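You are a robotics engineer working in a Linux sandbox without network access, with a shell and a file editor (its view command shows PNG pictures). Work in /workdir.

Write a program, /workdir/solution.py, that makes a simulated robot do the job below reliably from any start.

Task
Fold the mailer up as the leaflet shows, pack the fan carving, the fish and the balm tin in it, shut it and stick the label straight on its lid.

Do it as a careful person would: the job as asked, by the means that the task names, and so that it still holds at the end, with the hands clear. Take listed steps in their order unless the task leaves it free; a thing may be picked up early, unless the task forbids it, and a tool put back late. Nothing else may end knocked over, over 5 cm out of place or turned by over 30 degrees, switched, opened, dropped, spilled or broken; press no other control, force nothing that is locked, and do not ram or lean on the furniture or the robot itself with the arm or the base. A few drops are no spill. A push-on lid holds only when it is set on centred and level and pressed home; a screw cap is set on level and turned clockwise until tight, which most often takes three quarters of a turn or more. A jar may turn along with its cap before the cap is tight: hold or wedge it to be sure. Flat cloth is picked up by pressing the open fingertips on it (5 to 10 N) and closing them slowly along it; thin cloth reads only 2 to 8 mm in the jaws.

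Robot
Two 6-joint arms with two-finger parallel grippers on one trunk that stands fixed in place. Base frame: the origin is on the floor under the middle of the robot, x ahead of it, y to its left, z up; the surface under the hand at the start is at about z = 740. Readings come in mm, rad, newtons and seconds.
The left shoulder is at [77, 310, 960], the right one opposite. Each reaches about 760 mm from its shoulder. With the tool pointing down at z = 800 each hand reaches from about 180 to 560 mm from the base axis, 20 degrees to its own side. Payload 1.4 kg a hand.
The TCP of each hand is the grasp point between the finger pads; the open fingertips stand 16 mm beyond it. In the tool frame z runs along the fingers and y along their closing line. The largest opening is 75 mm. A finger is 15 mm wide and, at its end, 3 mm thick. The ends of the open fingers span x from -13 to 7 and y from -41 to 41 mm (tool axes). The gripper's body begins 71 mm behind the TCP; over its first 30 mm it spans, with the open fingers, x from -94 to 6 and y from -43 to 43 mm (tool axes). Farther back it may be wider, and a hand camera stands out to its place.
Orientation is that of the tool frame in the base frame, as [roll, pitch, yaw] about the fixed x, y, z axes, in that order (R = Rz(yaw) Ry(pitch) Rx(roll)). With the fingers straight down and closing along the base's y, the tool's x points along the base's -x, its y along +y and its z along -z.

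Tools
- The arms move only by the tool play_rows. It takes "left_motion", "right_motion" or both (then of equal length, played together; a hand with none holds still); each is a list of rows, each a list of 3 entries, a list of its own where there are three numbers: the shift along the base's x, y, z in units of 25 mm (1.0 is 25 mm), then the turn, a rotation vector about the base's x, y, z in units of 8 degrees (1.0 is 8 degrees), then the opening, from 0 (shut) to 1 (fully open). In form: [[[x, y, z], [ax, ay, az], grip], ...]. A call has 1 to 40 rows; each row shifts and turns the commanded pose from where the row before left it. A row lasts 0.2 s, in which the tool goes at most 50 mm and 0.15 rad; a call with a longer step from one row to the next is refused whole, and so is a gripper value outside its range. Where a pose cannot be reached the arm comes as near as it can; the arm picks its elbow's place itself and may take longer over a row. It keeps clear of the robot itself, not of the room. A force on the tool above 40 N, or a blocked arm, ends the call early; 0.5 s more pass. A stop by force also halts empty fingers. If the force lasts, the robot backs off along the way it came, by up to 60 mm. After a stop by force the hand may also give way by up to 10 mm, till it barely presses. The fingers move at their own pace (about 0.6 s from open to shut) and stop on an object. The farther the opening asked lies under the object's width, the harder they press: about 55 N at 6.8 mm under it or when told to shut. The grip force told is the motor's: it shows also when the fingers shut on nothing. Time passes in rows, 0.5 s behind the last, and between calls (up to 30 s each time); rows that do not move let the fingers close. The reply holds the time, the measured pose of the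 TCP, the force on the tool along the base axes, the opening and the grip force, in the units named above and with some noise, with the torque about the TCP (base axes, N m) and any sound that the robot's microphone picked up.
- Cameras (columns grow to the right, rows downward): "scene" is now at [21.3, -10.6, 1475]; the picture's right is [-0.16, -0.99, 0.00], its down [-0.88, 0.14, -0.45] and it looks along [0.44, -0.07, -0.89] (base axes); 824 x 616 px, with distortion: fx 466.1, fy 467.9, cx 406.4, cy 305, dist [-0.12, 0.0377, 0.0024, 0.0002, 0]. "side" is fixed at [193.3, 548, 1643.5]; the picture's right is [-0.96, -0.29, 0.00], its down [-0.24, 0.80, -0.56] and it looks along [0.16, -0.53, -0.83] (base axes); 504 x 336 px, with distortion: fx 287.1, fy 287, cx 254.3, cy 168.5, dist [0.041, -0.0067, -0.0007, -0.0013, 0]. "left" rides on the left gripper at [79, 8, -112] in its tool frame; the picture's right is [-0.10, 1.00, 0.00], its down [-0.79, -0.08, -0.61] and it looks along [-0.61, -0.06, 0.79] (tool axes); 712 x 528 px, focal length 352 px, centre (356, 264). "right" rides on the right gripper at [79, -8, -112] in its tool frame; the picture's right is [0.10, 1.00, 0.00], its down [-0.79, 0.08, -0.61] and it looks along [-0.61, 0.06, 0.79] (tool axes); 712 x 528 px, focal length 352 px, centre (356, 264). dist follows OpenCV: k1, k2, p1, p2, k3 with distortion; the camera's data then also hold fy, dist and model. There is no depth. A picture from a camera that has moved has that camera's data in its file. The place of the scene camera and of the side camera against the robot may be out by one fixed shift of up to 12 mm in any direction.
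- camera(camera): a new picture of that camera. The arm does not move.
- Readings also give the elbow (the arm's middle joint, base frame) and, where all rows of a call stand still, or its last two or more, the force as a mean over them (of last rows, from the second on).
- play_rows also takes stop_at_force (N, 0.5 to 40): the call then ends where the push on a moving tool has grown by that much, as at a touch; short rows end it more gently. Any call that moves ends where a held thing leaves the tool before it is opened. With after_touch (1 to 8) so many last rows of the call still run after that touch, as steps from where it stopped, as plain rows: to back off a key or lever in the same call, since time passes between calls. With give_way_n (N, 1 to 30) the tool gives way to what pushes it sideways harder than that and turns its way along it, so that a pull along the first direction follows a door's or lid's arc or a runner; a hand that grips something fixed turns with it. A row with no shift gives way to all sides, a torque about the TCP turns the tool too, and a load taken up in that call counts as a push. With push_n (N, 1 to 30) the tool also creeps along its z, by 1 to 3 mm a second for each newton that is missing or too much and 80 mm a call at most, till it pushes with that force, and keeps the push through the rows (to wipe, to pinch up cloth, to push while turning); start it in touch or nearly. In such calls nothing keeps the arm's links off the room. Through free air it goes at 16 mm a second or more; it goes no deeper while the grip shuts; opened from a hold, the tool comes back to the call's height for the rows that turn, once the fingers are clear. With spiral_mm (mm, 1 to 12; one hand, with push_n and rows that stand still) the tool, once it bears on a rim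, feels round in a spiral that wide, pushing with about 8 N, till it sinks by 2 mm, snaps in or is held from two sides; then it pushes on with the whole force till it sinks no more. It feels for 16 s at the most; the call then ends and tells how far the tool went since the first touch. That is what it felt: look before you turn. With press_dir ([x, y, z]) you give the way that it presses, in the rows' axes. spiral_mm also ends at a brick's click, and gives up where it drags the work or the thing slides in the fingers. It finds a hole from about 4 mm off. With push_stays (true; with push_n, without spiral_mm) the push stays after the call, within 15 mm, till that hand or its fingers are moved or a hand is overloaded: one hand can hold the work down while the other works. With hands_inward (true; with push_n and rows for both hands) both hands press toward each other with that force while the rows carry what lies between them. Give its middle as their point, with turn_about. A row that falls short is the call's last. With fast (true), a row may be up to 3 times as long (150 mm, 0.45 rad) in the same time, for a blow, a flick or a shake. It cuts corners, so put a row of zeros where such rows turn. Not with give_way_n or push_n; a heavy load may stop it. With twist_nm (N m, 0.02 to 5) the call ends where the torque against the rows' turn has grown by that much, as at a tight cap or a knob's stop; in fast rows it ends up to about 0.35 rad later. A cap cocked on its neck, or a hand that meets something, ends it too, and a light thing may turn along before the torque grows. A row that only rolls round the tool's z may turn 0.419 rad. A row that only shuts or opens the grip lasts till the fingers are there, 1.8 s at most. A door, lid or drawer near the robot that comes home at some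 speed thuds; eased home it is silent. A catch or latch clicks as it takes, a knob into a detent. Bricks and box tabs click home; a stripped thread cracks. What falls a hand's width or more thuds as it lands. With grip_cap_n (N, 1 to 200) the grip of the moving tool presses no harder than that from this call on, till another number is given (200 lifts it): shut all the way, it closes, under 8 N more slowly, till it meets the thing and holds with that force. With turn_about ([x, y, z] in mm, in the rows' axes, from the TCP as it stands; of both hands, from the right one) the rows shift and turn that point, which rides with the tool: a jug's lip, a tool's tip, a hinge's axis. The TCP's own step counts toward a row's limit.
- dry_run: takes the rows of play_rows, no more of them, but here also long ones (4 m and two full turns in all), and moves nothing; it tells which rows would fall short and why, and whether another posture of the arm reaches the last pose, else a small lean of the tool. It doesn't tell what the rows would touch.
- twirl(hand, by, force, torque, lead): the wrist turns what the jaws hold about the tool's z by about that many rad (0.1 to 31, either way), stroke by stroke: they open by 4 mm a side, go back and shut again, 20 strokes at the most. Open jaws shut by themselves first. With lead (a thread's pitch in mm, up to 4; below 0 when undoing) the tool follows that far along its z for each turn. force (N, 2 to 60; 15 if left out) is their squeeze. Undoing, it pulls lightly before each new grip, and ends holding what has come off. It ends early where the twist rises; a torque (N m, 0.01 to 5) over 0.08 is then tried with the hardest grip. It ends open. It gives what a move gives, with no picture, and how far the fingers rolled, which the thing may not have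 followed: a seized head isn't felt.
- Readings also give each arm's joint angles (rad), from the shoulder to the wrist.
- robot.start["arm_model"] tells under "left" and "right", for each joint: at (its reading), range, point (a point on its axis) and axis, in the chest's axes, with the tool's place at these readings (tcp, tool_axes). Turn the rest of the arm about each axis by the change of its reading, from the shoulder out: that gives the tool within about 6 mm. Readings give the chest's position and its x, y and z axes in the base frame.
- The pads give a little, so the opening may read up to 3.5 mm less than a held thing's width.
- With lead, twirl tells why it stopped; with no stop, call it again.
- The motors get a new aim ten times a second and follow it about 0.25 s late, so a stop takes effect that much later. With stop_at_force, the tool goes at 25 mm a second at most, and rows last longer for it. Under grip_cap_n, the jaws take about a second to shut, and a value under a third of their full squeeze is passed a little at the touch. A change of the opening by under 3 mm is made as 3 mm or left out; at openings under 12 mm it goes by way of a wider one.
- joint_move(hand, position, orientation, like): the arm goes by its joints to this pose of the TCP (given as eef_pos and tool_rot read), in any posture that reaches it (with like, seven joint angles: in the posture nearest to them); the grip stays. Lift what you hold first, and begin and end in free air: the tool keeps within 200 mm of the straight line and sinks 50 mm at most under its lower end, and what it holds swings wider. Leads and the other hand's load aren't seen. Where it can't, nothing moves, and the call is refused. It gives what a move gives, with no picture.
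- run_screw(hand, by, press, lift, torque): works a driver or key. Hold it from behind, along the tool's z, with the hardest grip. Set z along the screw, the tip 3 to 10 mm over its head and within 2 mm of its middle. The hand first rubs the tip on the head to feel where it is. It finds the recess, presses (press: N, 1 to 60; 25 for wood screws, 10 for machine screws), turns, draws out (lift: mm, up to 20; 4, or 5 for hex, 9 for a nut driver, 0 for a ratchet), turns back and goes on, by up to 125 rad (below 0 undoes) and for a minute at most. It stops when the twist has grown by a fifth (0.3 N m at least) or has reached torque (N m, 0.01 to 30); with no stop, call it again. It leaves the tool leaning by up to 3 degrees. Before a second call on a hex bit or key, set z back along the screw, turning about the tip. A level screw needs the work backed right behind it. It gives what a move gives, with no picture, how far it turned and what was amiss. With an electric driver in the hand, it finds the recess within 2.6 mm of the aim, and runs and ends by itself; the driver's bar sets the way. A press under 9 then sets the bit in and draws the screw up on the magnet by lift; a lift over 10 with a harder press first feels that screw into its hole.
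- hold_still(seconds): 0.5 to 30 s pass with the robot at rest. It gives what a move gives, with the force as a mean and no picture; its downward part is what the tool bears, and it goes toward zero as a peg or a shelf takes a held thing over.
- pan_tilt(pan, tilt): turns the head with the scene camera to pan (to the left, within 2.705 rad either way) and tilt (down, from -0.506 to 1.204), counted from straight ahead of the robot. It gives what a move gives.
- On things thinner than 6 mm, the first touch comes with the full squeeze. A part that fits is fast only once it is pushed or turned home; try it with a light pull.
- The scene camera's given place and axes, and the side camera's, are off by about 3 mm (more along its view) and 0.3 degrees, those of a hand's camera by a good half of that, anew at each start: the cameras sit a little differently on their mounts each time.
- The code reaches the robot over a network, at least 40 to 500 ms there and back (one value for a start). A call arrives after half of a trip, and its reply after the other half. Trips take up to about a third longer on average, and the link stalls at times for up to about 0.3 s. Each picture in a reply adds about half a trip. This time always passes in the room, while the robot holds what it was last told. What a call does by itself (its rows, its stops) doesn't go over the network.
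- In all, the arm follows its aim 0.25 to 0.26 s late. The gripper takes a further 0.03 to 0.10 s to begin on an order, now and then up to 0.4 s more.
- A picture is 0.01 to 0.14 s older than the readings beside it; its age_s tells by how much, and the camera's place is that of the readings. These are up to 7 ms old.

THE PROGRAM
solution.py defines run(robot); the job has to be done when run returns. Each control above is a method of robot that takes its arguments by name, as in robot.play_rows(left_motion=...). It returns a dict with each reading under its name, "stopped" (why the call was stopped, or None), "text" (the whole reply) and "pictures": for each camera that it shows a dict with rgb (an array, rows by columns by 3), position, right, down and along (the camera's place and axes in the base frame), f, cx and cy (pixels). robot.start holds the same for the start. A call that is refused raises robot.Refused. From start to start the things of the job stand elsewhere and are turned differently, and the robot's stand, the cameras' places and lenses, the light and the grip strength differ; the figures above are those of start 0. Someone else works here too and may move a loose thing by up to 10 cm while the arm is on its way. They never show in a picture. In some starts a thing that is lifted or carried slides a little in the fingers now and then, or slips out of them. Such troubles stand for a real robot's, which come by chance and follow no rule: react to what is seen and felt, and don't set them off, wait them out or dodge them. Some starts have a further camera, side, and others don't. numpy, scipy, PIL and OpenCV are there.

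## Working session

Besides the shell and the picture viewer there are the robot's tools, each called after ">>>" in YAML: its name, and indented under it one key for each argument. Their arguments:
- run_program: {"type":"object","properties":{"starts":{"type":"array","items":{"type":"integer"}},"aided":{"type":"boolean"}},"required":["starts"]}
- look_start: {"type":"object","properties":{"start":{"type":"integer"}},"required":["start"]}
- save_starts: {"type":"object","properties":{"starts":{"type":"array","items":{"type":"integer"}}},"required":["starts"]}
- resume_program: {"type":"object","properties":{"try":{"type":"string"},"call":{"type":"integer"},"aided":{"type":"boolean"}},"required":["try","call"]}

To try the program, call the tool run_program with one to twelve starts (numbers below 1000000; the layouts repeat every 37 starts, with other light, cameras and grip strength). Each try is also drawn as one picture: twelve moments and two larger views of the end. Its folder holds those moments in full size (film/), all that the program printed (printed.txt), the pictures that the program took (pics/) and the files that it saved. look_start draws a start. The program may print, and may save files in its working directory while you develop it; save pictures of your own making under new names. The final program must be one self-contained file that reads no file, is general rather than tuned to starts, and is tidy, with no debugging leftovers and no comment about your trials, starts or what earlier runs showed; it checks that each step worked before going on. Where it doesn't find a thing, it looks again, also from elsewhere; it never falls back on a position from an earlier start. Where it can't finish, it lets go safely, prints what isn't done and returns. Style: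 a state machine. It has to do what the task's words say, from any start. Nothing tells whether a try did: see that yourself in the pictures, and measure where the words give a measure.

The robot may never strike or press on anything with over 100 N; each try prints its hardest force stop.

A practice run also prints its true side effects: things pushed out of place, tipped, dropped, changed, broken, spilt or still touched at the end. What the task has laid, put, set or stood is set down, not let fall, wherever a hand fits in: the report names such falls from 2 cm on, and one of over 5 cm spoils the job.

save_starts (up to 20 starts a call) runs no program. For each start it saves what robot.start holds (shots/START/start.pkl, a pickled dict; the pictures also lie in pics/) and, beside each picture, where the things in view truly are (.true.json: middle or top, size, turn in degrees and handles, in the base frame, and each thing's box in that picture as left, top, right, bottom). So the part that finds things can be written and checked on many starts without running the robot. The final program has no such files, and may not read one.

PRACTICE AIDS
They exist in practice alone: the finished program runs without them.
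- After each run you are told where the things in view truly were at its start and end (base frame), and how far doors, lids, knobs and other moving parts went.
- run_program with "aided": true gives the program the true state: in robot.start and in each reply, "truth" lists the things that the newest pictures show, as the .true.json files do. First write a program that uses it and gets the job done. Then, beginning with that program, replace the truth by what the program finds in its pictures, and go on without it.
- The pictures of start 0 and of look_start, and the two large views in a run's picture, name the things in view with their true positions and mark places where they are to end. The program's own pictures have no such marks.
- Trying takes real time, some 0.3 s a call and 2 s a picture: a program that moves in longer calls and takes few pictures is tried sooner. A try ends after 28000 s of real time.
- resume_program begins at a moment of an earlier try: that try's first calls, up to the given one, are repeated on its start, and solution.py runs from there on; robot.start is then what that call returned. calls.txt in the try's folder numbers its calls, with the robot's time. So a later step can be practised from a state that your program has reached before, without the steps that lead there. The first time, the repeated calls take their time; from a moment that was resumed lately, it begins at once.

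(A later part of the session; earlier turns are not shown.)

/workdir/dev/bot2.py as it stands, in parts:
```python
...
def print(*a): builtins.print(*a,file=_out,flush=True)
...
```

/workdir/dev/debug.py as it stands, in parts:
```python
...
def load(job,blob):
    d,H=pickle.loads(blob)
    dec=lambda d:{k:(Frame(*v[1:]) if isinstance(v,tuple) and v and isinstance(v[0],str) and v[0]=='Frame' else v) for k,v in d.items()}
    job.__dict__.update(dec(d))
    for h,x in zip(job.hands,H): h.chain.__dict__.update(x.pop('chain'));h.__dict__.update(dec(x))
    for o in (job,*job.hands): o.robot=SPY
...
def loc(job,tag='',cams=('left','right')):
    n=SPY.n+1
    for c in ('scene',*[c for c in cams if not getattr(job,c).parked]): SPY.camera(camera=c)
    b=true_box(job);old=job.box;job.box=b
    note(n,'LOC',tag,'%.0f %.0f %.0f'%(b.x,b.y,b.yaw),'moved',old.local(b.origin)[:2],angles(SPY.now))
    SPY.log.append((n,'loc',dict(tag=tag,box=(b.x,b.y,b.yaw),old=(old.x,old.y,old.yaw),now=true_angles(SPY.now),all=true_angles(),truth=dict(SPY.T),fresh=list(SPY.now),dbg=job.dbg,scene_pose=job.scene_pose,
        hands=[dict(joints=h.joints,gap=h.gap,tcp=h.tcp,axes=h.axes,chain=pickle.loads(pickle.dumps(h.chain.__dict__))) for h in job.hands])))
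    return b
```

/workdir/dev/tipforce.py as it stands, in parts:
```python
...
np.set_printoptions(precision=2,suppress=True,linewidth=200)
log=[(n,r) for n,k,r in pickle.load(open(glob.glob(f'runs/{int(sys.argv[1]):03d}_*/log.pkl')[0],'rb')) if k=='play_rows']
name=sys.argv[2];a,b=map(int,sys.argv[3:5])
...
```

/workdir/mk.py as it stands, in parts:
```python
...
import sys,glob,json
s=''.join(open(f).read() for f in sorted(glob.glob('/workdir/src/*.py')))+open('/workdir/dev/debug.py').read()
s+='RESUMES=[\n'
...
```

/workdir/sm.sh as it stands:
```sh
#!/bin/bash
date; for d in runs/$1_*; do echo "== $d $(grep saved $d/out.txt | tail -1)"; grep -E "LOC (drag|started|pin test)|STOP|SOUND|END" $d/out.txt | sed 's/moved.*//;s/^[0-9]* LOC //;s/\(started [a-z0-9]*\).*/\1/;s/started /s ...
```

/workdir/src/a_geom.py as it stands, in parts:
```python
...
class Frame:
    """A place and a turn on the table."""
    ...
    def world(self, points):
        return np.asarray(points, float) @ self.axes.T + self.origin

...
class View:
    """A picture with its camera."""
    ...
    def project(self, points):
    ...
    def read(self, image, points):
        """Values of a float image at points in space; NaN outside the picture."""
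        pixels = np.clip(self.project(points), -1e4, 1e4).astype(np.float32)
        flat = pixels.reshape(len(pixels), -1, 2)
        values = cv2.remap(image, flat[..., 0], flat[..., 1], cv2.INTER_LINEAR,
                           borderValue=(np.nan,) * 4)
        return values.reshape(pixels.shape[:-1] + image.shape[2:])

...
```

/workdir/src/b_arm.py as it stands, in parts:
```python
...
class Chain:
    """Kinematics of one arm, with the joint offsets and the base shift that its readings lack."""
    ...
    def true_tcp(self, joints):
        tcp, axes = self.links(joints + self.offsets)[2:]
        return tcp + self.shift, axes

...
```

View /tmp/m.jpg

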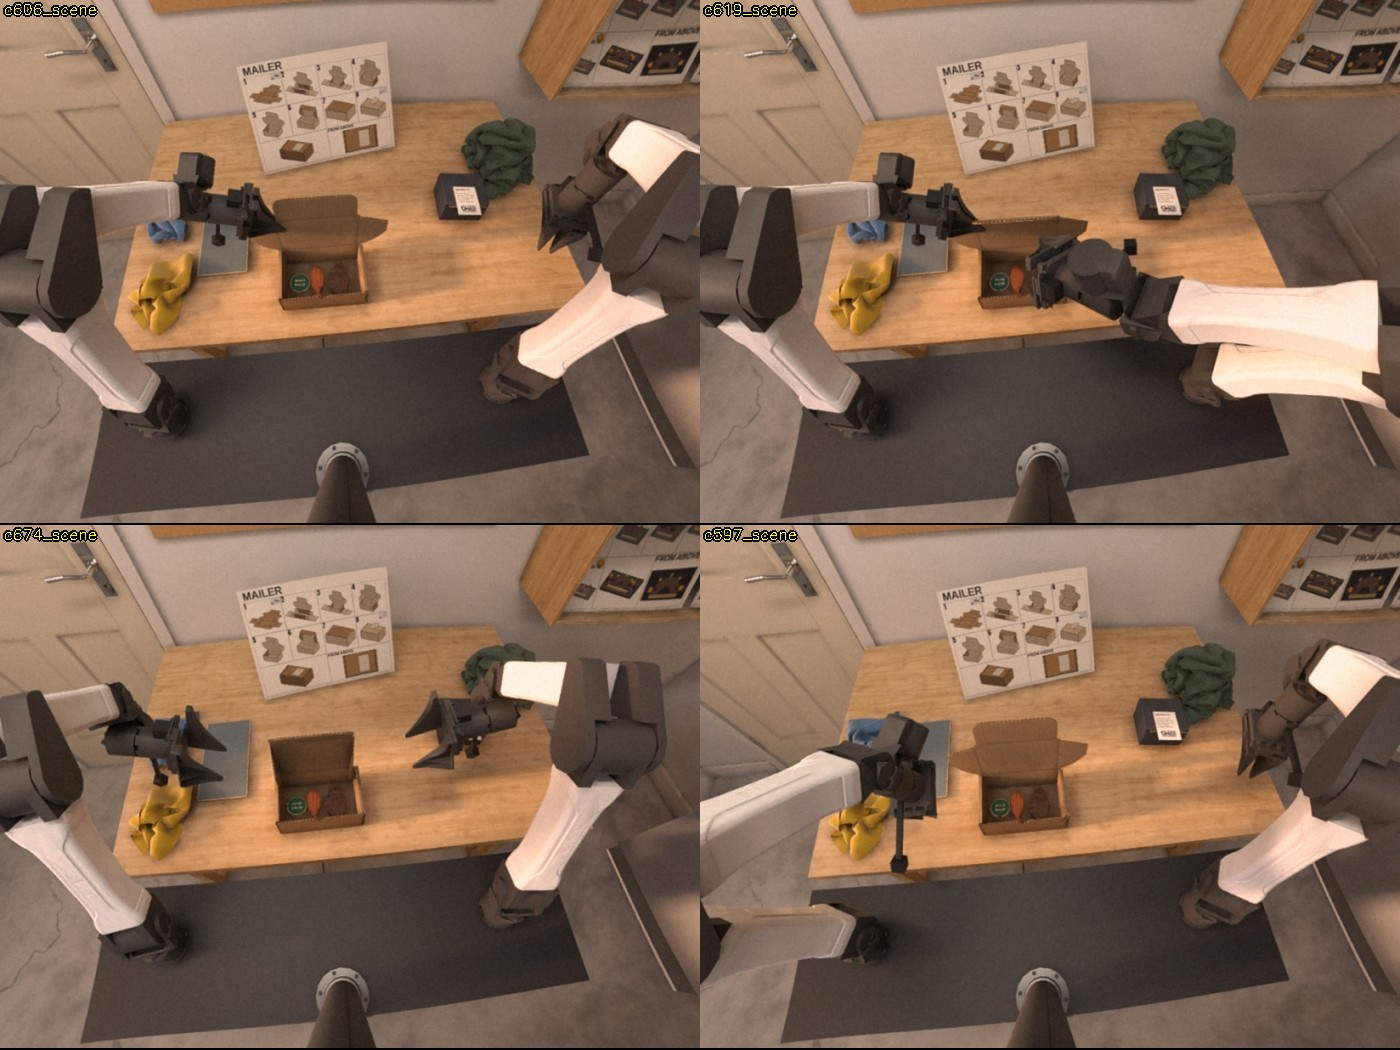

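```bash
cd /workdir; f(){ sed -n "/saved .* $2/,/saved .* $3/p" runs/081_start$1/out.txt | sed 's/\.0\b//g;s/  */ /g' | cut -c1-175; }; echo 17; f 17 pinched xx;
```

```text
17
== saved 410 pinched t405
411 LOC front up 369 -50 0 moved [-0.1 0.7] B=44 F=89 Lbe=89 Lfe=90 Rbe=90 Rfe=92 Rt=1
415 wall turned r t410 at [46.4 95.3 42.9] miss [0.5 0.3 0.4] F [1.2 0.1 4. ] p32 gap 1.9 | [363, -58, 741] -90 0 B=70 F=89 Lbe=89 Lfe=90 Rbe=90 Rfe=92 Rt=1
417 pin 48 r t412 at [33.4 94.4 33.3] miss [ 1.9 -0.1 0.5] F [-2. -1.7 13.3] p49 gap 1.9 | [364, -58, 741] -90 0 B=88 F=89 Lbe=89 Lfe=90 Rbe=92 Rfe=92 Rt=1
419 pin 52 r t413 at [31.7 94.7 31.7] miss [ 0.2 0.2 -0.8] F [-5. -2.1 13.6] p52 gap 1.9 | [364, -58, 741] -90 0 B=91 F=89 Lbe=89 Lfe=90 Rbe=92 Rfe=92 Rt=1
421 pin 55 r t415 at [31.2 94.8 31.5] miss [-0.3 0.3 -0.7] F [-1.8 0. 14.8] p55 gap 2.2 | [364, -58, 741] -90 0 B=92 F=89 Lbe=89 Lfe=90 Rbe=92 Rfe=92 Rt=1
423 pin 57 r t416 at [31.6 94.8 31.9] miss [ 0.1 0.3 -0.2] F [-1.4 -0.8 14.5] p57 gap 2.2 | [364, -58, 741] -90 0 B=92 F=89 Lbe=89 Lfe=90 Rbe=92 Rfe=92 Rt=1
425 pin 59 r t417 at [32. 95. 32.4] miss [0.5 0.5 0.4] F [3.3 1. 9.1] p59 gap 2.2 | [364, -58, 742] -90 0 B=92 F=89 Lbe=89 Lfe=90 Rbe=92 Rfe=92 Rt=1
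427 pin 61 r t418 at [32.9 94.7 34.1] miss [1.4 0.2 2.3] F [-2.7 -4.3 24.9] p62 gap 2.2 | [364, -58, 742] -90 1 B=91 F=90 Lbe=89 Lfe=90 Rbe=92 Rfe=92 Rt=1
430 LOC pin test 370 -50 1 moved [1.2 0.6] B=91 F=90 Lbe=89 Lfe=90 Rbe=92 Rfe=92 Rt=1
435 r t424 at [33.2 94.4 34.6] miss [ 1.7 -0.1 2.7] F [-3.1 -3.7 20.3] p62 gap 2.2 | [364, -57, 743] -90 1 B=91 F=90 Lfe=90 Rbe=92 Rfe=92 Ri=29 Rt=1
== saved 435 pinned t424
436 LOC pinned 370 -50 1 moved [-0. -0.] B=91 F=90 Lfe=90 Rbe=92 Rfe=92 Ri=29 Rt=1
440 pinched l t432 at [-14.8 205.8 48.3] miss [ 0.2 -1.3 1.1] F [-0.5 0.2 0.1] p15 gap 2.2 | [364, -57, 743] -90 1 B=91 Li=43 Lo=6 Lt=6 Rbe=92 Rfe=93 Ri=29 Rt=1
442 lifted l t436 at [-16.4 102.7 129.2] miss [-1.4 0.2 -1.4] F [-0.6 5.3 -3. ] p27 gap 2.2 | [361, -55, 744] -88 2 B=91 Li=21 Lo=79 Lt=1 Rbe=93 Rfe=95 Ro=1 Rt=1
446 let go l t440 at [-16. 223.4 137.7] miss [-1. 1.4 -2.3] F [ 3.9 -1. -0.4] p31 gap 0 | [361, -55, 743] -88 1 B=91 F=90 Li=31 Lt=2 Rbe=93 Rfe=95 Ri=29 Ro=1 Rt=1
== saved 446 lifted t440
447 LOC lifted 367 -47 3 moved [-3.1 2.7] B=91 F=90 Li=31 Lt=2 Rbe=93 Rfe=95 Ri=29 Ro=1 Rt=1
 NEAR 449 left card 8 step 23/35 finger left inner
451 over l t450 at [ 8.3 42. 94.2] miss [ 3.3 -4.7 3.4] F [ 2.4 -3.8 -0.6] p43 gap 74.2 | [361, -55, 743] -87 1 Lbe=90 Lfe=90 Li=75 Lo=84 Lt=12 Rbe=93 Rfe=95 Ro=1 Rt=1
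 NEAR 453 left card 8 step 10/11 finger left top
453 straddled l t453 at [ 7.5 66.1 31.9] miss [ 2.5 -1.2 1.3] F [-0.7 0.7 4.6] p43 gap 34.6 | [361, -55, 743] -87 1 Lbe=90 Lfe=90 Li=139 Lo=90 Lt=10 Rbe=93 Rfe=95 Ro=1 Rt=1
 STOP 455 stopped in row 4 (left hand): the held thing left the tool; the commanded pose is now the measured one
459 squeezed l t458 at [ 8.9 94.7 27.2] miss [ 3.9 -0.3 2.2] F [ 1.5 -4.2 0.6] p43 gap 8 | [361, -55, 742] -88 1 Lbe=90 Lfe=90 Li=123 Lo=90 Lt=56 Rbe=93 Rfe=94 Ro=1 Rt=1
463 pressed l t462 at [ 7.5 95.6 18. ] miss [2.5 0.6 0. ] F [-0.9 0.9 24.7] p43 gap 9.3 | [361, -55, 742] -88 1 Lbe=90 Lfe=90 Li=112 Lo=90 Lt=68 Rbe=93 Rfe=94 Ro=1 Rt=1
465 pressed l t463 at [ 6. 97.7 16. ] miss [ 1. 2.7 -2. ] F [-2.1 0.5 25.7] p43 gap 9.3 | [361, -56, 742] -88 1 Lbe=90 Lfe=90 Li=109 Lo=90 Lt=71 Rbe=93 Rfe=94 Ro=1 Rt=1
467 pressed l t465 at [ 5.1 97.7 14.8] miss [ 0.1 2.7 -3.2] F [-0.8 0.7 25.5] p42 gap 9.3 | [361, -56, 742] -88 1 Lbe=90 Lfe=90 Li=106 Lo=90 Lt=74 Rbe=93 Rfe=94 Ro=1 Rt=1
469 pressed l t466 at [ 5.1 99.7 13.9] miss [ 0.1 4.7 -4.1] F [-0.3 -1.2 25.6] p42 gap 9.3 | [361, -56, 742] -88 1 Lbe=90 Lfe=90 Li=103 Lo=90 Lt=77 Rbe=93 Rfe=94 Ro=1 Rt=1
 SOUND 471 {'heard': 'click, click'}
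471 pressed l t468 at [ 3.9 99.9 11.2] miss [-1.1 4.9 -6.8] F [ 0.1 -1.5 26.7] p42 gap 9.3 | [361, -56, 742] -88 1 Lbe=90 Lfe=90 Li=98 Lo=90 Lt=82 Rbe=93 Rfe=94 Ro=1 Rt=1
475 opened l t470 at [ 7.4 88. 17.8] miss [ 2.4 -7. -0.2] F [ 1. -1.5 12.7] p43 gap 24.3 | [361, -56, 742] -88 1 Lbe=90 Lfe=90 Li=98 Lo=90 Lt=82 Rbe=93 Rfe=94 Ro=1 Rt=1
== saved 479 locked t473
480 LOC locked 367 -48 3 moved [ 0. -1.] Lbe=90 Lfe=90 Li=98 Lo=90 Lt=82 Rbe=93 Rfe=94 Ro=1 Rt=1
488 holding l t479 at [-27. 95.6 39.7] miss [-2. 0.6 -2.3] F [-1.9 1. 12. ] p17 gap 8.6 | [361, -56, 742] -88 1 Lbe=90 Lfe=90 Li=98 Lo=90 Lt=82 Rbe=93 Rfe=94 Ro=1 Rt=1
== saved 498 swapped t488
499 LOC swapped 348 22 -0 moved [-15.3 71.5] B=90 F=90 Lbe=90 Lfe=90 Li=98 Lo=90 Lt=82 Ri=29
503 pinched r t494 at [-17.8 206.2 45.4] miss [-2.8 -1. -1.8] F [-1.7 -0.5 0.1] p14 gap 2.2 | [343, 14, 742] -91 0 F=90 Lbe=90 Lfe=90 Li=98 Lo=90 Lt=82 Ri=44 Ro=3 Rt=7
505 lifted r t498 at [-18.7 106.2 127.9] miss [-3.7 3.6 -2.7] F [-0.5 -5.7 -1.2] p27 gap 2.2 | [342, 13, 744] -93 1 F=90 Lbe=90 Lfe=90 Li=98 Lo=90 Lt=82 Rfe=89 Ri=22 Rt=2
509 let go r t502 at [-18.5 225.6 134.4] miss [-3.5 3.6 -5.6] F [ 0.1 -0.1 1.6] p30 gap 0 | [343, 13, 742] -92 1 B=90 F=90 Lbe=90 Lfe=90 Li=99 Lo=90 Lt=82 Ri=30 Rt=2
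== saved 509 lifted2 t502
510 LOC lifted2 347 20 -1 moved [-0.7 -2.2] B=90 F=90 Lbe=90 Lfe=90 Li=99 Lo=90 Lt=82 Ri=30 Rt=2
514 over r t511 at [ 6.7 43.5 92.4] miss [ 1.7 -3.3 1.6] F [2.3 4.1 0. ] p42 gap 73.6 | [344, 14, 742] -91 1 Lbe=90 Lfe=90 Li=99 Lo=90 Lt=82 Rbe=93 Rfe=90 Ri=75 Ro=84 Rt=12
516 straddled r t514 at [ 5.6 66.1 30.3] miss [ 0.6 -1.2 -0.3] F [-1.5 0.8 3.5] p43 gap 35.2 | [343, 15, 742] -91 0 Lbe=90 Lfe=90 Li=99 Lo=90 Lt=82 Rbe=91 Rfe=90 Ri=139 Ro=90 
520 squeezed r t517 at [ 6.6 94.5 25.1] miss [ 1.6 -0.5 0.1] F [-0.7 1.1 -0.5] p42 gap 8.3 | [343, 16, 742] -91 0 Lbe=90 Lfe=90 Li=99 Lo=90 Lt=81 Rbe=90 Rfe=90 Ri=124 Ro=90 Rt
 LEAN 0 right hand would fall short: row 3, 4, 5 (row 3: the arm would meet the robot's body; short by 5 mm and 0.01
 LEAN 3 right hand would fall short: row 4, 5 (row 4: the arm would meet the robot's body; short by 7 mm and 0.017 r
 LEAN 6 right hand would fall short: row 4, 5 (row 4: the arm would meet the robot's body; short by 3 mm and 0.017 r
527 pressed r t522 at [ 0.2 95. 11.1] miss [-4.8 0. -6.9] F [1.3 1.1 4.7] p31 gap 9.3 | [342, 16, 741] -91 0 Lbe=90 Lfe=90 Li=99 Lo=90 Lt=81 Rbe=90 Rfe=90 Ri=120 Ro=90 Rt=60
 LEAN 0 right hand would fall short: row 1, 2 (row 1: the arm would meet the robot's body; short by 4 mm and 0.07 ra
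 LEAN 3 right hand would fall short: row 1 (row 1: the arm would meet the robot's body; short by 5 mm and 0.122 rad;
 LEAN 6 right hand would fall short: row 1 (row 1: the arm would meet the robot's body; short by 3 mm and 0.07 rad; 
532 pressed r t523 at [-0.5 94.8 10.8] miss [-5.5 -0.2 -7.2] F [2.4 0.7 5.5] p31 gap 9.3 | [342, 16, 741] -91 0 Lbe=90 Lfe=90 Li=99 Lo=90 Lt=81 Rbe=90 Rfe=90 Ri=119 Ro=90 Rt=6
 LEAN 0 right hand would fall short: row 1, 2 (row 1: the arm would meet the robot's body; short by 4 mm and 0.087 r
 LEAN 3 right hand would fall short: row 1 (row 1: the arm would meet the robot's body; short by 6 mm and 0.122 rad;
 LEAN 6 right hand would fall short: row 1 (row 1: the arm would meet the robot's body; short by 3 mm and 0.07 rad; 
 LEAN 10 right hand would fall short: row 1 (row 1: the arm would meet the robot's body; short by 4 mm and 0.017 rad;
538 pressed r t526 at [-2.2 96.2 9.8] miss [-7.2 1.2 -8.2] F [ 0.5 -0.6 5. ] p25 gap 9.3 | [342, 16, 741] -91 0 Lbe=90 Lfe=90 Li=99 Lo=90 Lt=81 Rbe=90 Rfe=90 Ri=119 Ro=90 Rt=6
 LEAN 0 right hand would fall short: row 1, 2 (row 1: the arm would meet the robot's body; short by 4 mm and 0.052 r
 LEAN 3 right hand would fall short: row 2 (row 2: the arm would meet the robot's body; short by 6 mm and 0.087 rad;
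 LEAN 6 right hand would fall short: row 1 (row 1: the arm would meet the robot's body; short by 5 mm and 0.087 rad;
543 pressed r t527 at [-6.9 96.4 7.3] miss [-11.9 1.4 -10.7] F [6.6 1.2 5.4] p27 gap 9.3 | [340, 14, 742] -92 0 Lbe=90 Lfe=90 Li=99 Lo=90 Lt=81 Rbe=90 Rfe=90 Ri=119 Ro=90 Rt=6
 NEAR 545 right card 8 step 0/3 finger right top
 LEAN 0 right hand would fall short: row 1 (row 1: the arm would meet the robot's body; short by 14 mm and 0.122 rad
 LEAN 3 right hand would fall short: row 1 (row 1: the arm would meet the robot's body; short by 12 mm and 0.087 rad
 LEAN 6 right hand would fall short: row 1 (row 1: the arm would meet the robot's body; short by 8 mm and 0.035 rad;
 LEAN 10 right hand would fall short: row 1 (row 1: the arm would meet the robot's body; short by 3 mm and 0.017 rad;
549 pressed r t529 at [-7.5 98.2 6.9] miss [-12.5 3.2 -11.1] F [1.1 0.9 4.9] p22 gap 9.3 | [340, 14, 741] -92 0 Lbe=90 Lfe=90 Li=99 Lo=90 Lt=81 Rbe=90 Rfe=90 Ri=119 Ro=90 Rt=6
 NEAR 551 right card 8 step 0/3 finger right top
 LEAN 0 right hand would fall short: row 1, 2 (row 1: the arm would meet the robot's body; short by 5 mm and 0.07 ra
 LEAN 3 right hand would fall short: row 1, 2 (row 1: the arm would meet the robot's body; short by 4 mm and 0.052 r
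 LEAN 6 right hand would fall short: row 1 (row 1: the arm would meet the robot's body; short by 7 mm and 0.087 rad;
554 pressed r t531 at [-9.3 97.3 5. ] miss [-14.3 2.3 -13. ] F [ 4.8 -0.6 7. ] p24 gap 9.3 | [339, 14, 741] -92 0 Lbe=90 Lfe=90 Li=99 Lo=90 Lt=81 Rbe=90 Rfe=90 Ri=118 Ro=90 Rt
 NEAR 556 right card 8 step 0/3 finger right top
 LEAN 0 right hand would fall short: row 1 (row 1: the arm would meet the robot's body; short by 16 mm and 0.122 rad
 LEAN 3 right hand would fall short: row 1 (row 1: the arm would meet the robot's body; short by 13 mm and 0.087 rad
 LEAN 6 right hand would fall short: row 1 (row 1: the arm would meet the robot's body; short by 9 mm and 0.035 rad;
 LEAN 10 right hand would fall short: row 1 (row 1: the arm would meet the robot's body; short by 3 mm and 0.017 rad;
560 pressed r t533 at [-9.8 98.5 4.8] miss [-14.8 3.5 -13.2] F [0.4 0.2 5.8] p20 gap 9.3 | [339, 14, 741] -92 0 Lbe=90 Lfe=90 Li=99 Lo=90 Lt=81 Rbe=90 Rfe=90 Ri=118 Ro=90 Rt=6
 NEAR 562 right card 8 step 0/3 finger right top
 LEAN 0 right hand would fall short: row 1, 2 (row 1: the arm would meet the robot's body; short by 5 mm and 0.052 r
 LEAN 3 right hand would fall short: row 1, 2 (row 1: the arm would meet the robot's body; short by 3 mm and 0.035 r
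 LEAN 6 right hand would fall short: row 1 (row 1: the arm would meet the robot's body; short by 8 mm and 0.087 rad;
569 opened r t540 at [-4. 94.7 12.7] miss [-9. -0.3 -5.3] F [-0.7 0.4 0.5] p33 gap 24 | [337, 12, 742] -93 0 Lbe=90 Lfe=90 Li=99 Lo=90 Lt=81 Rbe=90 Rfe=90 Ri=108 Ro=90 Rt=62
Traceback (most recent call last):
 File "solution.py", line 1142, in run
 try: experiment(job)
 File "solution.py", line 1281, in experiment
 def experiment(job): pipeline(job,[surveyed,dragged,ears,relay,pinched,pinned,lifted,locked,swapped,lifted2,locked2,packed,placed,tucked,wings,shu
 File "solution.py", line 1155, in pipeline
 f(job,*job.hands);job.done=f.__name__;save(job,job.done)
 File "solution.py", line 1241, in locked2
 R.frame=loc(job,'lifted2',());need(22,'right outer');roll_side(R);assert lock_side(R)
AssertionError

572 pic scene Lbe=90 Lfe=90 Li=99 Lo=90 Lt=82 Rbe=90 Rfe=90 Ri=110 Ro=89 Rt=50
```

```bash
cd /workdir; f(){ sed -n "/saved .* $2/,/saved .* $3/p" runs/081_start$1/out.txt | sed 's/\.0\b//g;s/  */ /g' | cut -c1-175; }; echo 22; f 22 'locked t' xx | head -16; echo 26; f 26 pinched xx | head -22; echo 19; f 19 locked2 xx | head -34
```

```text
22
== saved 456 locked t422
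457 LOC locked 371 50 3 moved [-1.3 0.7] Lbe=90 Lfe=90 Li=99 Lo=90 Lt=80 Rbe=94 Rfe=95 Ro=1 Rt=-1
465 holding l t427 at [-26.3 93.5 40.3] miss [-1.3 -1.5 -1.7] F [ 2.2 -2.3 14.4] p18 gap 8.6 | [371, 48, 743] -87 1 Lbe=90 Lfe=90 Li=100 Lo=90 Lt=80 Rbe=94 Rfe=95 Ro=1 Rt=-1
 NEAR 467 right table 10 step 0/1 cam
== saved 475 swapped t435
476 LOC swapped 351 119 -0 moved [-17.2 70.1] B=89 F=90 Lbe=90 Lfe=90 Li=100 Lo=90 Lt=80 Ri=30
480 pinched r t440 at [-16.7 205.3 45.3] miss [-1.7 -1.8 -1.9] F [-1.4 -0.2 -0.1] p13 gap 2.2 | [350, 116, 744] -90 2 F=90 Lbe=90 Lfe=90 Li=100 Lo=90 Lt=80 Rfe=89 Ri=45 Ro=3 R
482 lifted r t444 at [-18.5 106.2 126.1] miss [-3.5 3.6 -4.5] F [-0.7 -6.1 -1.1] p27 gap 2.2 | [348, 115, 745] -92 2 F=90 Lbe=90 Lfe=90 Li=100 Lo=90 Lt=80 Rfe=89 Ri=24 Ro=77 R
486 let go r t448 at [-18.7 222.7 134. ] miss [-3.7 0.7 -6. ] F [ 2.7 1.4 -0.2] p30 gap 0 | [348, 115, 745] -91 2 B=89 F=90 Lbe=90 Lfe=90 Li=100 Lo=90 Lt=80 Ri=31 Rt=1
== saved 486 lifted2 t448
487 LOC lifted2 348 117 -1 moved [-2. -1.7] B=89 F=90 Lbe=90 Lfe=90 Li=100 Lo=90 Lt=80 Ri=31 Rt=1
491 over r t456 at [ 5.7 45.6 88.6] miss [ 0.7 -1.2 -2.1] F [ 2.6 4.2 -0.3] p42 gap 74.5 | [348, 117, 744] -91 2 Lbe=90 Lfe=90 Li=101 Lo=90 Lt=79 Rbe=93 Rfe=90 Ri=100 Ro=43 Rt
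493 straddled r t459 at [ 6.4 66.8 28.5] miss [ 1.4 -0.5 -2.1] F [-1.9 -4.4 3.3] p42 gap 35.3 | [347, 119, 741] -89 0 F=90 Lbe=90 Lfe=90 Li=102 Lo=90 Lt=79 Rbe=94 Rfe=95 Ri=15
497 squeezed r t462 at [ 6.3 90.3 23. ] miss [ 1.3 -4.7 -2. ] F [1.1 6.1 0.8] p42 gap 2.2 | [346, 121, 741] -90 0 F=90 Lbe=90 Lfe=90 Li=101 Lo=90 Lt=79 Rbe=91 Rfe=91 Ri=150 Ro
 LEAN 0 right hand would fall short: row 3, 4, 5 (row 3: the arm would meet the robot's body; short by 6 mm and 0.01
 LEAN 3 right hand would fall short: row 4, 5 (row 4: the arm would meet the robot's body; short by 8 mm and 0.035 r
26
== saved 365 pinched t355
366 LOC front up 368 -104 0 moved [0.4 0.6] B=44 F=90 Lbe=90 Lfe=93 Rbe=90 Rfe=92 Rt=1
370 wall turned r t359 at [46. 97.3 43.2] miss [0.1 2.3 0.7] F [ 1.1 -0.7 8.3] p32 gap 2.2 | [364, -101, 741] -90 0 B=70 F=90 Lbe=90 Lfe=93 Rbe=92 Rfe=92 Rt=1
372 pin 48 r t362 at [36.7 95.6 36. ] miss [5.2 1.2 3.2] F [-5.4 -3.6 14.2] p50 gap 2.2 | [367, -100, 741] -89 0 B=88 F=89 Lbe=90 Lfe=93 Rbe=94 Rfe=92 Rt=1
374 pin 52 r t363 at [37.5 95.5 36.3] miss [6. 1. 3.8] F [ 0.7 -3.4 18.4] p54 gap 2.2 | [367, -100, 742] -89 0 B=89 F=90 Lbe=90 Lfe=93 Rbe=94 Rfe=92 Rt=1
376 pin 55 r t364 at [38.7 95.3 38.4] miss [7.2 0.8 6.2] F [-2.8 -1.6 20. ] p58 gap 2.2 | [367, -100, 742] -89 1 B=88 F=90 Lbe=90 Lfe=93 Rbe=94 Rfe=92 Rt=1
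380 pin 48 r t368 at [41. 95.2 38.8] miss [9.5 2.1 6. ] F [-2.1 -2.1 14.8] p51 gap 2.2 | [367, -101, 741] -89 0 B=82 F=89 Lbe=90 Lfe=93 Rbe=96 Rfe=92 Rt=1
382 pin 52 r t369 at [39.4 95. 37.9] miss [7.9 1.9 5.4] F [-5.1 -5.1 21.8] p54 gap 2.2 | [367, -101, 741] -89 0 B=85 F=89 Lbe=90 Lfe=93 Rbe=96 Rfe=92 Rt=1
384 pin 55 r t370 at [38.6 95.1 38.5] miss [7.1 2. 6.3] F [ 3.6 -2.8 15.4] p58 gap 2.2 | [367, -101, 742] -89 0 B=87 F=89 Lbe=90 Lfe=93 Rbe=97 Rfe=92 Rt=1
386 pin 57 r t372 at [39. 95.2 40. ] miss [7.5 2.1 7.9] F [ 3. -4.1 16. ] p60 gap 2.2 | [367, -101, 742] -89 1 B=86 F=90 Lbe=90 Lfe=93 Rbe=97 Rfe=92 Rt=1
388 pin 59 r t373 at [38.7 96. 41.8] miss [7.2 2.8 9.8] F [ 2. -1.3 18.5] p62 gap 2.2 | [367, -101, 743] -89 1 B=85 F=90 Lbe=90 Lfe=93 Rbe=97 Rfe=92 Rt=1
391 LOC pin test 370 -103 2 moved [2.6 1. ] B=85 F=90 Lbe=90 Lfe=93 Rbe=97 Rfe=92 Rt=1
396 r t378 at [38.9 95.3 42.1] miss [ 7.4 2.2 10.1] F [ 2.4 -0.9 16.6] p62 gap 2.2 | [366, -100, 743] -89 1 B=85 F=90 Lfe=93 Rbe=97 Rfe=92 Ri=28 Rt=1
== saved 396 pinned t378
397 LOC pinned 370 -102 2 moved [-0.6 0.2] B=85 F=90 Lfe=93 Rbe=97 Rfe=92 Ri=28 Rt=1
401 pinched l t385 at [-14.6 209.9 44.5] miss [ 0.4 2.7 -2.6] F [ 0.1 1.2 -2.7] p15 gap 0 | [364, -108, 742] -89 1 B=85 F=90 Li=30 Rbe=98 Rfe=95 Rt=1
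403 lifted l t389 at [-13.9 98.6 130.6] miss [ 1.1 -4. 0.1] F [-1.7 5.9 0.1] p28 gap 0 | [364, -107, 742] -89 1 B=84 F=91 Lbe=90 Lfe=93 Rbe=98 Rfe=96 Rt=1
407 let go l t392 at [-15.1 224.9 136.6] miss [-0.1 2.9 -3.4] F [ 3.3 -1. -0.3] p31 gap 0 | [363, -107, 742] -88 1 B=84 F=91 Li=30 Rbe=98 Rfe=96 Ri=28 Rt=1
== saved 407 lifted t392
408 LOC lifted 367 -109 2 moved [-2.5 -6.4] B=84 F=91 Li=30 Rbe=98 Rfe=96 Ri=28 Rt=1
412 over l t401 at [ 6.2 46.6 88.3] miss [ 1.2 -0.1 -2.4] F [ 2.2 -5.1 -2. ] p42 gap 74.1 | [362, -106, 742] -88 1 B=84 Lbe=90 Lfe=93 Rbe=99 Rfe=97 Rt=1
414 straddled l t404 at [ 6.8 67.4 30.5] miss [ 1.8 0.1 -0.1] F [-3.4 3.4 1.9] p42 gap 35 | [362, -105, 742] -87 1 B=84 Lbe=91 Lfe=93 Rbe=99 Rfe=97 Rt=1
19
== saved 611 locked2 t623
614 LOC pack 351 49 0 moved [ 4.1 -72. ] Lfe=90 Li=97 Lo=90 Lt=82
617 LOC over fan carving 351 49 0 moved [0. 0.] Lbe=90 Lfe=90 Li=97 Lo=90 Lt=82
 fan carving {'centre': [523, 326, 757], 'yaw': -103, 'tilt': 0, 'foot_top_z': [749, 765]}
 NEAR 620 left tray 2 step 5/7 finger
620 round it l t634 at [ 0.4 0.4 12.3] miss [0.4 0.4 0.8] F [-10.4 -2.7 0.5] p-12 gap 74 | [356, 47, 741] -90 0 B=90 Lbe=90 Li=97 Lo=90 Lt=82
 NEAR 622 left tray 5 step 0/5 finger
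622 gripped l t637 at [-1.1 -0. 11.9] miss [-1.1 -0. 0.4] F [-8.2 -2.5 0.4] p-12 gap 53.3 | [356, 47, 741] -90 0 B=90 Lbe=90 Li=97 Lo=90 Lt=82
624 lifted l t638 at [-1.2 -0.8 39.3] miss [-1.2 -0.8 -1.7] F [ 9.6 2. -1.6] p-8 gap 53.3 | [356, 47, 741] -90 0 B=90 Lbe=90 Li=97 Lo=90 Lt=82
 fan carving {'centre': [523, 326, 784], 'yaw': -103, 'tilt': 4, 'foot_top_z': [773, 795]}
626 above l t645 at [ -4.8 -42.6 89.2] miss [ 0.2 -1.6 -0.2] F [-2.2 3.5 0.5] p31 gap 53.3 | [356, 47, 741] -90 0 B=90 F=90 Lt=82 Rbe=90 Rfe=90 Ri=99 Ro=90 Rt=80
630 down l t649 at [ 2.1 -39.5 6.9] miss [-1.9 1.5 2.1] F [-5.3 1.1 15.1] p31 gap 53.3 | [356, 47, 741] -90 0 B=90 F=90 Li=97 Lo=90 Rbe=90 Rfe=90 Ri=99 Ro=90 Rt=80
632 open l t651 at [ 4. -42.4 7.6] miss [-0. -1.4 2.8] F [-5.8 4.5 12.1] p31 gap 62.3 | [356, 45, 741] -89 0 B=90 F=90 Li=97 Lo=90 Rbe=90 Rfe=90 Ri=99 Ro=90 Rt=80
634 out l t653 at [ 4.4 -41.9 99.2] miss [ 0.4 -0.9 -0.2] F [ 0.8 -0.9 -3.3] p31 gap 62.3 | [356, 45, 741] -89 0 B=90 F=90 Rbe=90 Rfe=90 Ri=99 Ro=90 Rt=80
 fan carving {'centre': [359, 5, 751], 'yaw': -1, 'tilt': 0, 'foot_top_z': [743, 759]}
637 LOC pack 351 47 1 moved [-0.4 -2.4] B=90 F=90 Lbe=90 Li=97 Lo=90 Lt=82
640 LOC over fish 351 47 1 moved [ 0.2 -0.1] Lbe=90 Li=97 Lo=90 Lt=82
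 fish {'centre': [446, 345, 757], 'yaw': -103, 'tilt': 0, 'foot_top_z': [749, 766]}
 NEAR 643 left tray 3 step 5/7 finger
643 round it l t665 at [ 0.7 -0.2 11.2] miss [ 0.7 -0.2 -0.3] F [-0.3 -0.3 1.8] p-8 gap 59.2 | [356, 45, 741] -89 0 B=90 Lbe=90 Li=97 Lo=90 Lt=82
 NEAR 645 left tray 5 step 0/5 finger
645 gripped l t669 at [ 0.1 -1. 10.8] miss [ 0.1 -1. -0.7] F [-2.5 -0.6 2.8] p-8 gap 29.5 | [356, 45, 741] -89 0 B=90 Lbe=90 Li=97 Lo=90 Lt=82
 STOP 647 stopped in row 3 (left hand): the held thing left the tool; the commanded pose is now the measured one
olution.py", line 1155, in pipeline
 f(job,*job.hands);job.done=f.__name__;save(job,job.done)
 File "solution.py", line 1251, in packed
 pick(L,true_thing(job,n),g['width'],TRAY);thing(n)
 File "solution.py", line 895, in pick
 hand.go(z=ground + 32, speed=10)
 File "solution.py", line 319, in go
 self.sweep([change], speed, settle)
 File "solution.py", line 315, in sweep
 self.play(steps + steps[-1:] * settle, **options)
 File "solution.py", line 1121, in play
```

```bash
cd /workdir; for d in runs/081_*; do echo $d; sed -n "/saved .* pinched/,/saved .* pinned/p" $d/out.txt | grep -E "pin (48|52|59|61|63)|wall turned" | sed 's/\.0\b//g;s/  */ /g;s/ t[0-9]* at \[[^]]*\]//;s/L[fb]e=[0-9]* //g;s/R[tio]=[-0-9]*//g;s/gap [0-9.]* | \[[^]]*\]//;s/^[0-9]* //' | awk '/pin (59|61|63)/{last=$0;next}{if(last)print last;last="";print}END{print last}'; done
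```

```text
runs/081_start12
wall turned r miss [-0.5 0.7 -0.5] F [ 5.8 1.3 -1.8] p32  -91 0 B=70 F=88 Rbe=91 Rfe=92
pin 48 r miss [ 0.1 1.4 -0.6] F [-1.8 -2.4 11.1] p49  -91 0 B=88 F=88 Rbe=92 Rfe=92
pin 52 r miss [-1.5 1.6 -2. ] F [-1.8 -0.2 10.4] p52  -91 0 B=91 F=88 Rbe=93 Rfe=92
pin 61 r miss [0.8 1.7 2.6] F [-6.8 -3. 28. ] p62  -91 1 B=89 F=89 Rbe=93 Rfe=93 
runs/081_start17
wall turned r miss [0.5 0.3 0.4] F [1.2 0.1 4. ] p32  -90 0 B=70 F=89 Rbe=90 Rfe=92 
pin 48 r miss [ 1.9 -0.1 0.5] F [-2. -1.7 13.3] p49  -90 0 B=88 F=89 Rbe=92 Rfe=92 
pin 52 r miss [ 0.2 0.2 -0.8] F [-5. -2.1 13.6] p52  -90 0 B=91 F=89 Rbe=92 Rfe=92 
pin 61 r miss [1.4 0.2 2.3] F [-2.7 -4.3 24.9] p62  -90 1 B=91 F=90 Rbe=92 Rfe=92 
runs/081_start19
wall turned r miss [-0.5 0.9 1.5] F [1.5 2.5 2.8] p32  -91 0 B=71 F=90 Rbe=90 Rfe=92 
pin 48 r miss [0.8 1. 1.1] F [-4. -2.5 15.6] p49  -90 0 B=88 F=89 Rbe=92 Rfe=92 
pin 52 r miss [-1.1 1.7 0.2] F [-4.1 -1.4 14.1] p53  -90 0 B=92 F=89 Rbe=92 Rfe=92 
pin 61 r miss [-0.7 0.4 2.7] F [-4.7 -3.2 24.6] p61  -90 1 B=91 F=90 Rbe=92 Rfe=92 
runs/081_start20
wall turned r miss [3.5 0.2 2.9] F [ 3.7 -0.5 1.3] p33  -90 0 B=69 F=89 Rbe=90 Rfe=91
pin 48 r miss [ 5.7 -0.3 3.9] F [-6.9 -2.2 17.5] p50  -89 0 B=87 F=89 Rbe=92 Rfe=91
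pin 52 r miss [ 3. -0.2 2.9] F [-1.9 -0.2 11.8] p53  -89 0 B=90 F=89 Rbe=92 Rfe=91
pin 63 r miss [ 4.5 -0.5 8.6] F [-4.7 -5.1 24.7] p65  -89 2 B=89 F=90 Rbe=91 Rfe=91 
runs/081_start22
wall turned r miss [-0.8 1.3 2.9] F [1.5 1.2 6.9] p32  -90 0 B=70 F=89 Rbe=91 Rfe=92  
pin 48 r miss [ 2.4 -1.1 2.4] F [-2. -3.4 9.9] p49  -89 0 B=88 F=88 Rbe=93 Rfe=92  
pin 52 r miss [ 0.2 -1.3 1.3] F [-2. -1.6 15.6] p52  -89 0 B=91 F=88 Rbe=93 Rfe=91  
pin 63 r miss [ 2.3 -1.4 5. ] F [-5.6 -5.2 27.8] p64  -89 1 B=90 F=90 Rbe=93 Rfe=94   
runs/081_start23
wall turned r miss [-1.6 -1.4 -0.1] F [3.5 1.9 0.2] p32  -91 0 B=70 F=89 Rbe=90 Rfe=90  
pin 48 r miss [-0.1 -0. -0.9] F [-5.9 -0.5 14.6] p48  -91 0 B=88 F=89 Rbe=91 Rfe=90  
pin 52 r miss [-1.9 0.3 -2.6] F [-4.9 -0.7 14. ] p52  -91 0 B=91 F=89 Rbe=91 Rfe=90  
pin 61 r miss [-0.9 -0.9 0.6] F [-5.8 -4.5 24.7] p61  -90 1 B=90 F=90 Rbe=90 Rfe=90 
runs/081_start26
wall turned r miss [0.1 2.3 0.7] F [ 1.1 -0.7 8.3] p32  -90 0 B=70 F=90 Rbe=92 Rfe=92 
pin 48 r miss [5.2 1.2 3.2] F [-5.4 -3.6 14.2] p50  -89 0 B=88 F=89 Rbe=94 Rfe=92 
pin 52 r miss [6. 1. 3.8] F [ 0.7 -3.4 18.4] p54  -89 0 B=89 F=90 Rbe=94 Rfe=92 
pin 48 r miss [9.5 2.1 6. ] F [-2.1 -2.1 14.8] p51  -89 0 B=82 F=89 Rbe=96 Rfe=92 
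pin 52 r miss [7.9 1.9 5.4] F [-5.1 -5.1 21.8] p54  -89 0 B=85 F=89 Rbe=96 Rfe=92 
pin 59 r miss [7.2 2.8 9.8] F [ 2. -1.3 18.5] p62  -89 1 B=85 F=90 Rbe=97 Rfe=92 
runs/081_start3
wall turned r miss [3.7 0.6 0. ] F [ 5.1 -0.4 0.7] p33  -92 0 B=69 F=87 Rbe=91 Rfe=88
pin 48 r miss [4.7 1.7 2.5] F [-5.6 -1.7 12.7] p50  -91 0 B=86 F=87 Rbe=92 Rfe=88
pin 52 r miss [2.7 2.1 1.3] F [-4.8 -0.3 19.2] p53  -91 0 B=89 F=87 Rbe=92 Rfe=88
pin 59 r miss [5.9 1. 5.6] F [ 0.5 -0.5 15.4] p61  -91 0 B=86 F=90 Rbe=92 Rfe=88
runs/081_start31
wall turned r miss [-1.3 -0.8 1.1] F [1.5 0.6 4.2] p32  -90 0 B=70 F=89 Rbe=90 Rfe=88
pin 48 r miss [ 0.8 -0.7 1.2] F [-1.6 -1.5 11.7] p49  -90 0 B=88 F=89 Rbe=91 Rfe=88
pin 52 r miss [ 0.9 -0.9 2.1] F [-3.6 -1.7 20.4] p53  -90 0 B=88 F=89 Rbe=91 Rfe=88
pin 48 r miss [ 4.8 -1.3 4.2] F [-2.7 -0.8 14.9] p47  -90 0 B=82 F=89 Rbe=94 Rfe=88
pin 52 r miss [ 4.3 -1.1 4.2] F [-2.3 -1.3 13.2] p48  -90 0 B=83 F=89 Rbe=94 Rfe=88
pin 63 r miss [ 4.4 -0.3 4.3] F [-2.9 -0.9 13.6] p48  -90 0 B=84 F=89 Rbe=94 Rfe=88
pin 48 r miss [6.4 0.8 6.2] F [-6.5 -2.7 22.9] p39  -91 0 B=75 F=89 Rbe=89 Rfe=88
pin 52 r miss [5.9 0.6 5.2] F [-6.7 -1.7 20.4] p44  -91 0 B=79 F=88 Rbe=89 Rfe=88
pin 63 r miss [2.2 0.2 2.4] F [-3.9 -1. 14.4] p53  -90 0 B=89 F=88 Rbe=89 Rfe=88
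pin 48 r miss [4. 1.2 5.7] F [-8.3 -3.2 23.2] p39  -91 0 B=75 F=89 Rbe=90 Rfe=88
pin 52 r miss [4.9 0.2 5.4] F [-7. -1.2 21.1] p43  -91 0 B=79 F=88 Rbe=91 Rfe=88
pin 63 r miss [ 1.9 -0.1 3.3] F [-2.1 -0.3 19.5] p54  -90 0 B=88 F=88 Rbe=91 Rfe=87
runs/081_start8
wall turned r miss [-0.8 0.4 1.9] F [1.2 2.1 4.5] p32  -90 0 B=70 F=89 Rbe=90 Rfe=92
pin 48 r miss [ 9.3 -1. 5.7] F [ 2.2 -0.1 10.2] p41  -90 0 B=80 F=88 Rbe=92 Rfe=92
pin 52 r miss [ 8.3 -0.7 5.8] F [3.8 1.8 5.7] p42  -90 0 B=82 F=88 Rbe=92 Rfe=92
pin 63 r miss [2.9 0.5 4.6] F [-3.4 -0.9 24.7] p62  -90 1 B=91 F=89 Rbe=92 Rfe=92
```

```bash
cd /workdir; for d in runs/081_*; do echo $d $(grep -E "LOC (front up|carried|relay|ears|swapped)" $d/out.txt | sed 's/moved.*//;s/^[0-9]* LOC//') LEANs $(grep -c LEAN $d/out.txt) $(grep survey $d/out.txt | grep -v saved| tail -1 | sed 's/^[^]]*\]//' | cut -c1-62); done; grep -B1 -A1 LEAN runs/081_start8/out.txt | cut -c1-150 | head -12; grep -A3 -B3 STOP runs/081_start8/out.txt | cut -c1-200 | tail -12
```

```text
runs/081_start12 ears 340 -56 -3 relay 343 -48 -1 carried 366 -45 0 front up 372 -42 -2 swapped 348 36 -0 LEANs 0 [ 0.3 -1.2 2.4 -5.2 -1.8 -0.2] [-7.6 9.4 3.1] [-1.9 -2.1 1
runs/081_start17 ears 345 -59 3 relay 346 -61 0 carried 365 -53 1 front up 369 -50 0 swapped 348 22 -0 LEANs 27 def experiment(job): pipeline(job,[surveyed,dragged,ears,r
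runs/081_start19 ears 295 38 4 relay 344 37 -1 carried 365 46 -0 front up 369 48 -1 swapped 350 120 -1 LEANs 2 [ 0.7 -0.7 2. -2.6 -1.4 3.1] [-4.5 2.9 3.7] [-1.6 -2. 1
runs/081_start20 ears 312 -171 0 relay 336 -169 -1 carried 361 -164 1 front up 363 -161 -0 LEANs 0 [-1. -0.2 1. -1.7 2. 0.5] [-8.8 -0.5 4.8] [ 0.2 -0.7 1
runs/081_start22 ears 349 34 -2 relay 350 40 -0 carried 365 44 0 front up 369 45 -0 swapped 351 119 -0 LEANs 27 def experiment(job): pipeline(job,[surveyed,dragged,ears,r
runs/081_start23 ears 316 -20 -3 relay 341 -14 -2 carried 354 -13 -1 front up 370 -10 -1 swapped 349 58 -1 LEANs 1 [-0.3 0.6 0. -6. 0.6 -0.1] [-12.2 2.7 3.6] [-0.7 0.
runs/081_start26 ears 350 -115 -2 relay 348 -113 -1 carried 364 -106 1 front up 368 -104 0 LEANs 0 def experiment(job): pipeline(job,[surveyed,dragged,ears,r
runs/081_start3 ears 345 -159 1 relay 339 -159 0 carried 362 -151 1 front up 367 -146 -1 LEANs 0 [ 0.2 -0.4 1.1 -4.2 -0.4 1.3] [-7. 4.3 5.2] [-2.1 -1.1 1
runs/081_start31 ears 347 -115 -2 relay 344 -112 -1 carried 366 -110 0 front up 369 -107 0 LEANs 12 [-0.3 -0.2 1.6 -0.3 0.4 0.4] [8. 0.5 4.4] [-0.4 -0.5 16.4
runs/081_start8 ears 295 -22 -0 relay 341 -18 -1 carried 363 -14 0 front up 369 -13 -1 LEANs 6 [-0.2 -1.4 2.4 -2. -0.4 1.7] [ 3.8 -0.1 -0.6] [-2.9 -0.6 1
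336 wall turned r t399 at [45.1 95.4 44.4] miss [-0.8  0.4  1.9] F [1.2 2.1 4.5] p32 gap 1.9 | [366.0, -11.0, 741.0] -90.0 0 B=70 F=89 Lbe=90 Lfe=89 R
  LEAN 0 right hand would fall short: row 6, 7 (row 6: the arm would meet the other arm; short by 14.0 mm and 0.017 rad
  LEAN 3 right hand would fall short: row 6, 7 (row 6: the arm would meet the other arm; short by 12.0 mm and 0.035 rad
  LEAN 6 right hand would fall short: row 7 (row 7: the arm would meet the other arm; short by 20.0 mm and 0.07 rad; an
341 pin 48 r t403 at [40.8 93.5 38.5] miss [ 9.3 -1.   5.7] F [ 2.2 -0.1 10.2] p41 gap 1.9 | [372.0, -11.0, 741.0] -90.0 0 B=80 F=88 Lbe=90 Lfe=89 Rbe
  LEAN 0 right hand would fall short: row 1 (row 1: the arm would meet the other arm; short by 4.0 mm and 0.105 rad; an
  LEAN 3 right hand would fall short: row 1 (row 1: the arm would meet the other arm; short by 3.0 mm and 0.07 rad; ano
  LEAN 6 right hand would fall short: row 1 (row 1: the arm would meet the other arm; short by 4.0 mm and 0.105 rad; an
346 pin 52 r t405 at [39.8 93.7 38.3] miss [ 8.3 -0.7  5.8] F [3.8 1.8 5.7] p42 gap 1.9 | [372.0, -11.0, 741.0] -90.0 0 B=82 F=88 Lbe=90 Lfe=89 Rbe=92
376 LOC lifted 372 -10 2 moved [-2.8  2.5] B=90 F=89 Li=31 Lt=1 Rbe=94 Rfe=95 Ri=33 Ro=2
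380 over l t447 at [ 8.  41.6 93.1] miss [ 3.  -5.1  2.3] F [ 2.3 -3.1 -1.3] p43 gap 74.2 | [368.0, -8.0, 743.0] -87.0 1 Lbe=90 Lfe=90 Li=81 Lo=82 Lt=10 Rbe=94 Rfe=95 Ro=1
382 straddled l t450 at [ 7. 66. 32.] miss [ 2.  -1.3  1.4] F [-0.3 -0.3  4. ] p43 gap 34.8 | [368.0, -8.0, 743.0] -88.0 1 Lbe=90 Lfe=90 Li=140 Lo=90 Lt=9 Rbe=93 Rfe=95 Ro=1
  STOP 384 stopped in row 4 (left hand): the held thing left the tool; the commanded pose is now the measured one
  STOP 386 stopped in row 1 (right hand): the force on the tool passed its limit at 47 N (the readings are from after the stop); the commanded pose is now the measured one
.hands);job.done=f.__name__;save(job,job.done)
  File "solution.py", line 1233, in locked
    L.frame=loc(job,'lifted',());need(20,'left outer');roll_side(L);assert lock_side(L)
```

```bash
cd /workdir; cat > dev/data.py <<'EOF'
import glob,pickle,os,sys,time
exec(''.join(open(f).read() for f in sorted(glob.glob('/workdir/src/*.py'))))
np.set_printoptions(precision=1,suppress=True,linewidth=200)
def note(*a):pass
def records(d):
    log=pickle.load(open(d+'/log.pkl','rb'));cams={n:r['cam'] for n,k,r in log if k=='camera'}
    for n,k,r in log:
        if k=='loc':
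            r=dict(r,n=n,dir=d,cams={});m=n
            while m in cams and (m==n or cams[m]['name']!='scene'): r['cams'][cams[m]['name']]=(m,cams[m]);m+=1
            r['first']=min(cams.items(),key=lambda c:c[0]);yield r
def picture(d,m,c): return dict(c,rgb=cv2.imread(f"{d}/c{m:03d}_{c['name']}.png")[:,:,::-1].copy())
def view_of(r,name='scene'):
    v=View(picture(r['dir'],*(r['first'] if name=='first' else r['cams'][name])))
    if name in('scene','first'): v.place,v.axes=r['scene_pose']
    else:
        h=r['hands'][name=='right'];ch=Chain(1 if name=='left' else -1);ch.__dict__.update(h['chain']);tcp,ax=ch.true_tcp(h['joints'])
        v.place,v.axes=tcp+ax@h['axes'].T@(v.place-h['tcp']),ax@h['axes'].T@v.axes
    return v
def sheet(ims,cols,f='/tmp/m.jpg'):
    h=max(i.shape[0] for i in ims);w=max(i.shape[1] for i in ims);rows=-(-len(ims)//cols);S=np.zeros((rows*h,cols*w,3),np.uint8)
    for k,i in enumerate(ims): S[k//cols*h:k//cols*h+i.shape[0],k%cols*w:k%cols*w+i.shape[1]]=i
    cv2.imwrite(f,S[:,:,::-1],[1,88])
def crop(v,box,half=150,size=360,text='',pts=()):
    c=v.project(box.world([40,0,40]));s=size/2/half;M=np.array([[s,0,size/2-s*c[0]],[0,s,size/2-s*c[1]]])
    im=cv2.warpAffine(v.rgb,M,(size,size),flags=cv2.INTER_CUBIC)
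    for P,col in pts:
        for p in v.project(P)@M[:,:2].T+M[:,2]: cv2.circle(im,tuple(int(x) for x in np.rint(p*4)),3,col,-1,cv2.LINE_AA,2)
    cv2.putText(im,text,(2,12),0,0.4,(255,255,0),1);return im
EOF
cat > dev/x7.py <<'EOF'
exec(open('/workdir/dev/data.py').read())
R=list(records('runs/081_start23'))
print([(r['n'],r['tag']) for r in R])
sheet([crop(view_of(r),Frame(*r['box']),165,310,r['tag']) for r in R[1:21]],5)
EOF
python3 dev/x7.py
```

```text
[(83, 'drag'), (90, 'held'), (118, 'started 15'), (149, 'started 18'), (178, 'started 12'), (206, 'started front ear'), (214, 'moved'), (241, 'started back ear'), (269, 'started back ear'), (279, 'held'), (307, 'started 15'), (333, 'started front ear'), (341, 'moved'), (368, 'started back ear'), (374, 'ears'), (387, 'relay'), (402, 'carried'), (417, 'tilted'), (425, 'front up'), (444, 'pin test'), (450, 'pinned'), (461, 'lifted'), (492, 'locked'), (511, 'swapped'), (522, 'lifted2'), (552, 'locked2'), (565, 'pack'), (568, 'over fan carving'), (588, 'pack'), (591, 'over fish'), (611, 'pack'), (614, 'over balm tin'), (634, 'packed'), (651, 'placed'), (660, 'lid held'), (673, 'tuck started'), (686, 'tucked'), (707, 'wing'), (728, 'wings'), (769, 'shut'), (772, 'label'), (782, 'label held'), (830, 'end')]
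```

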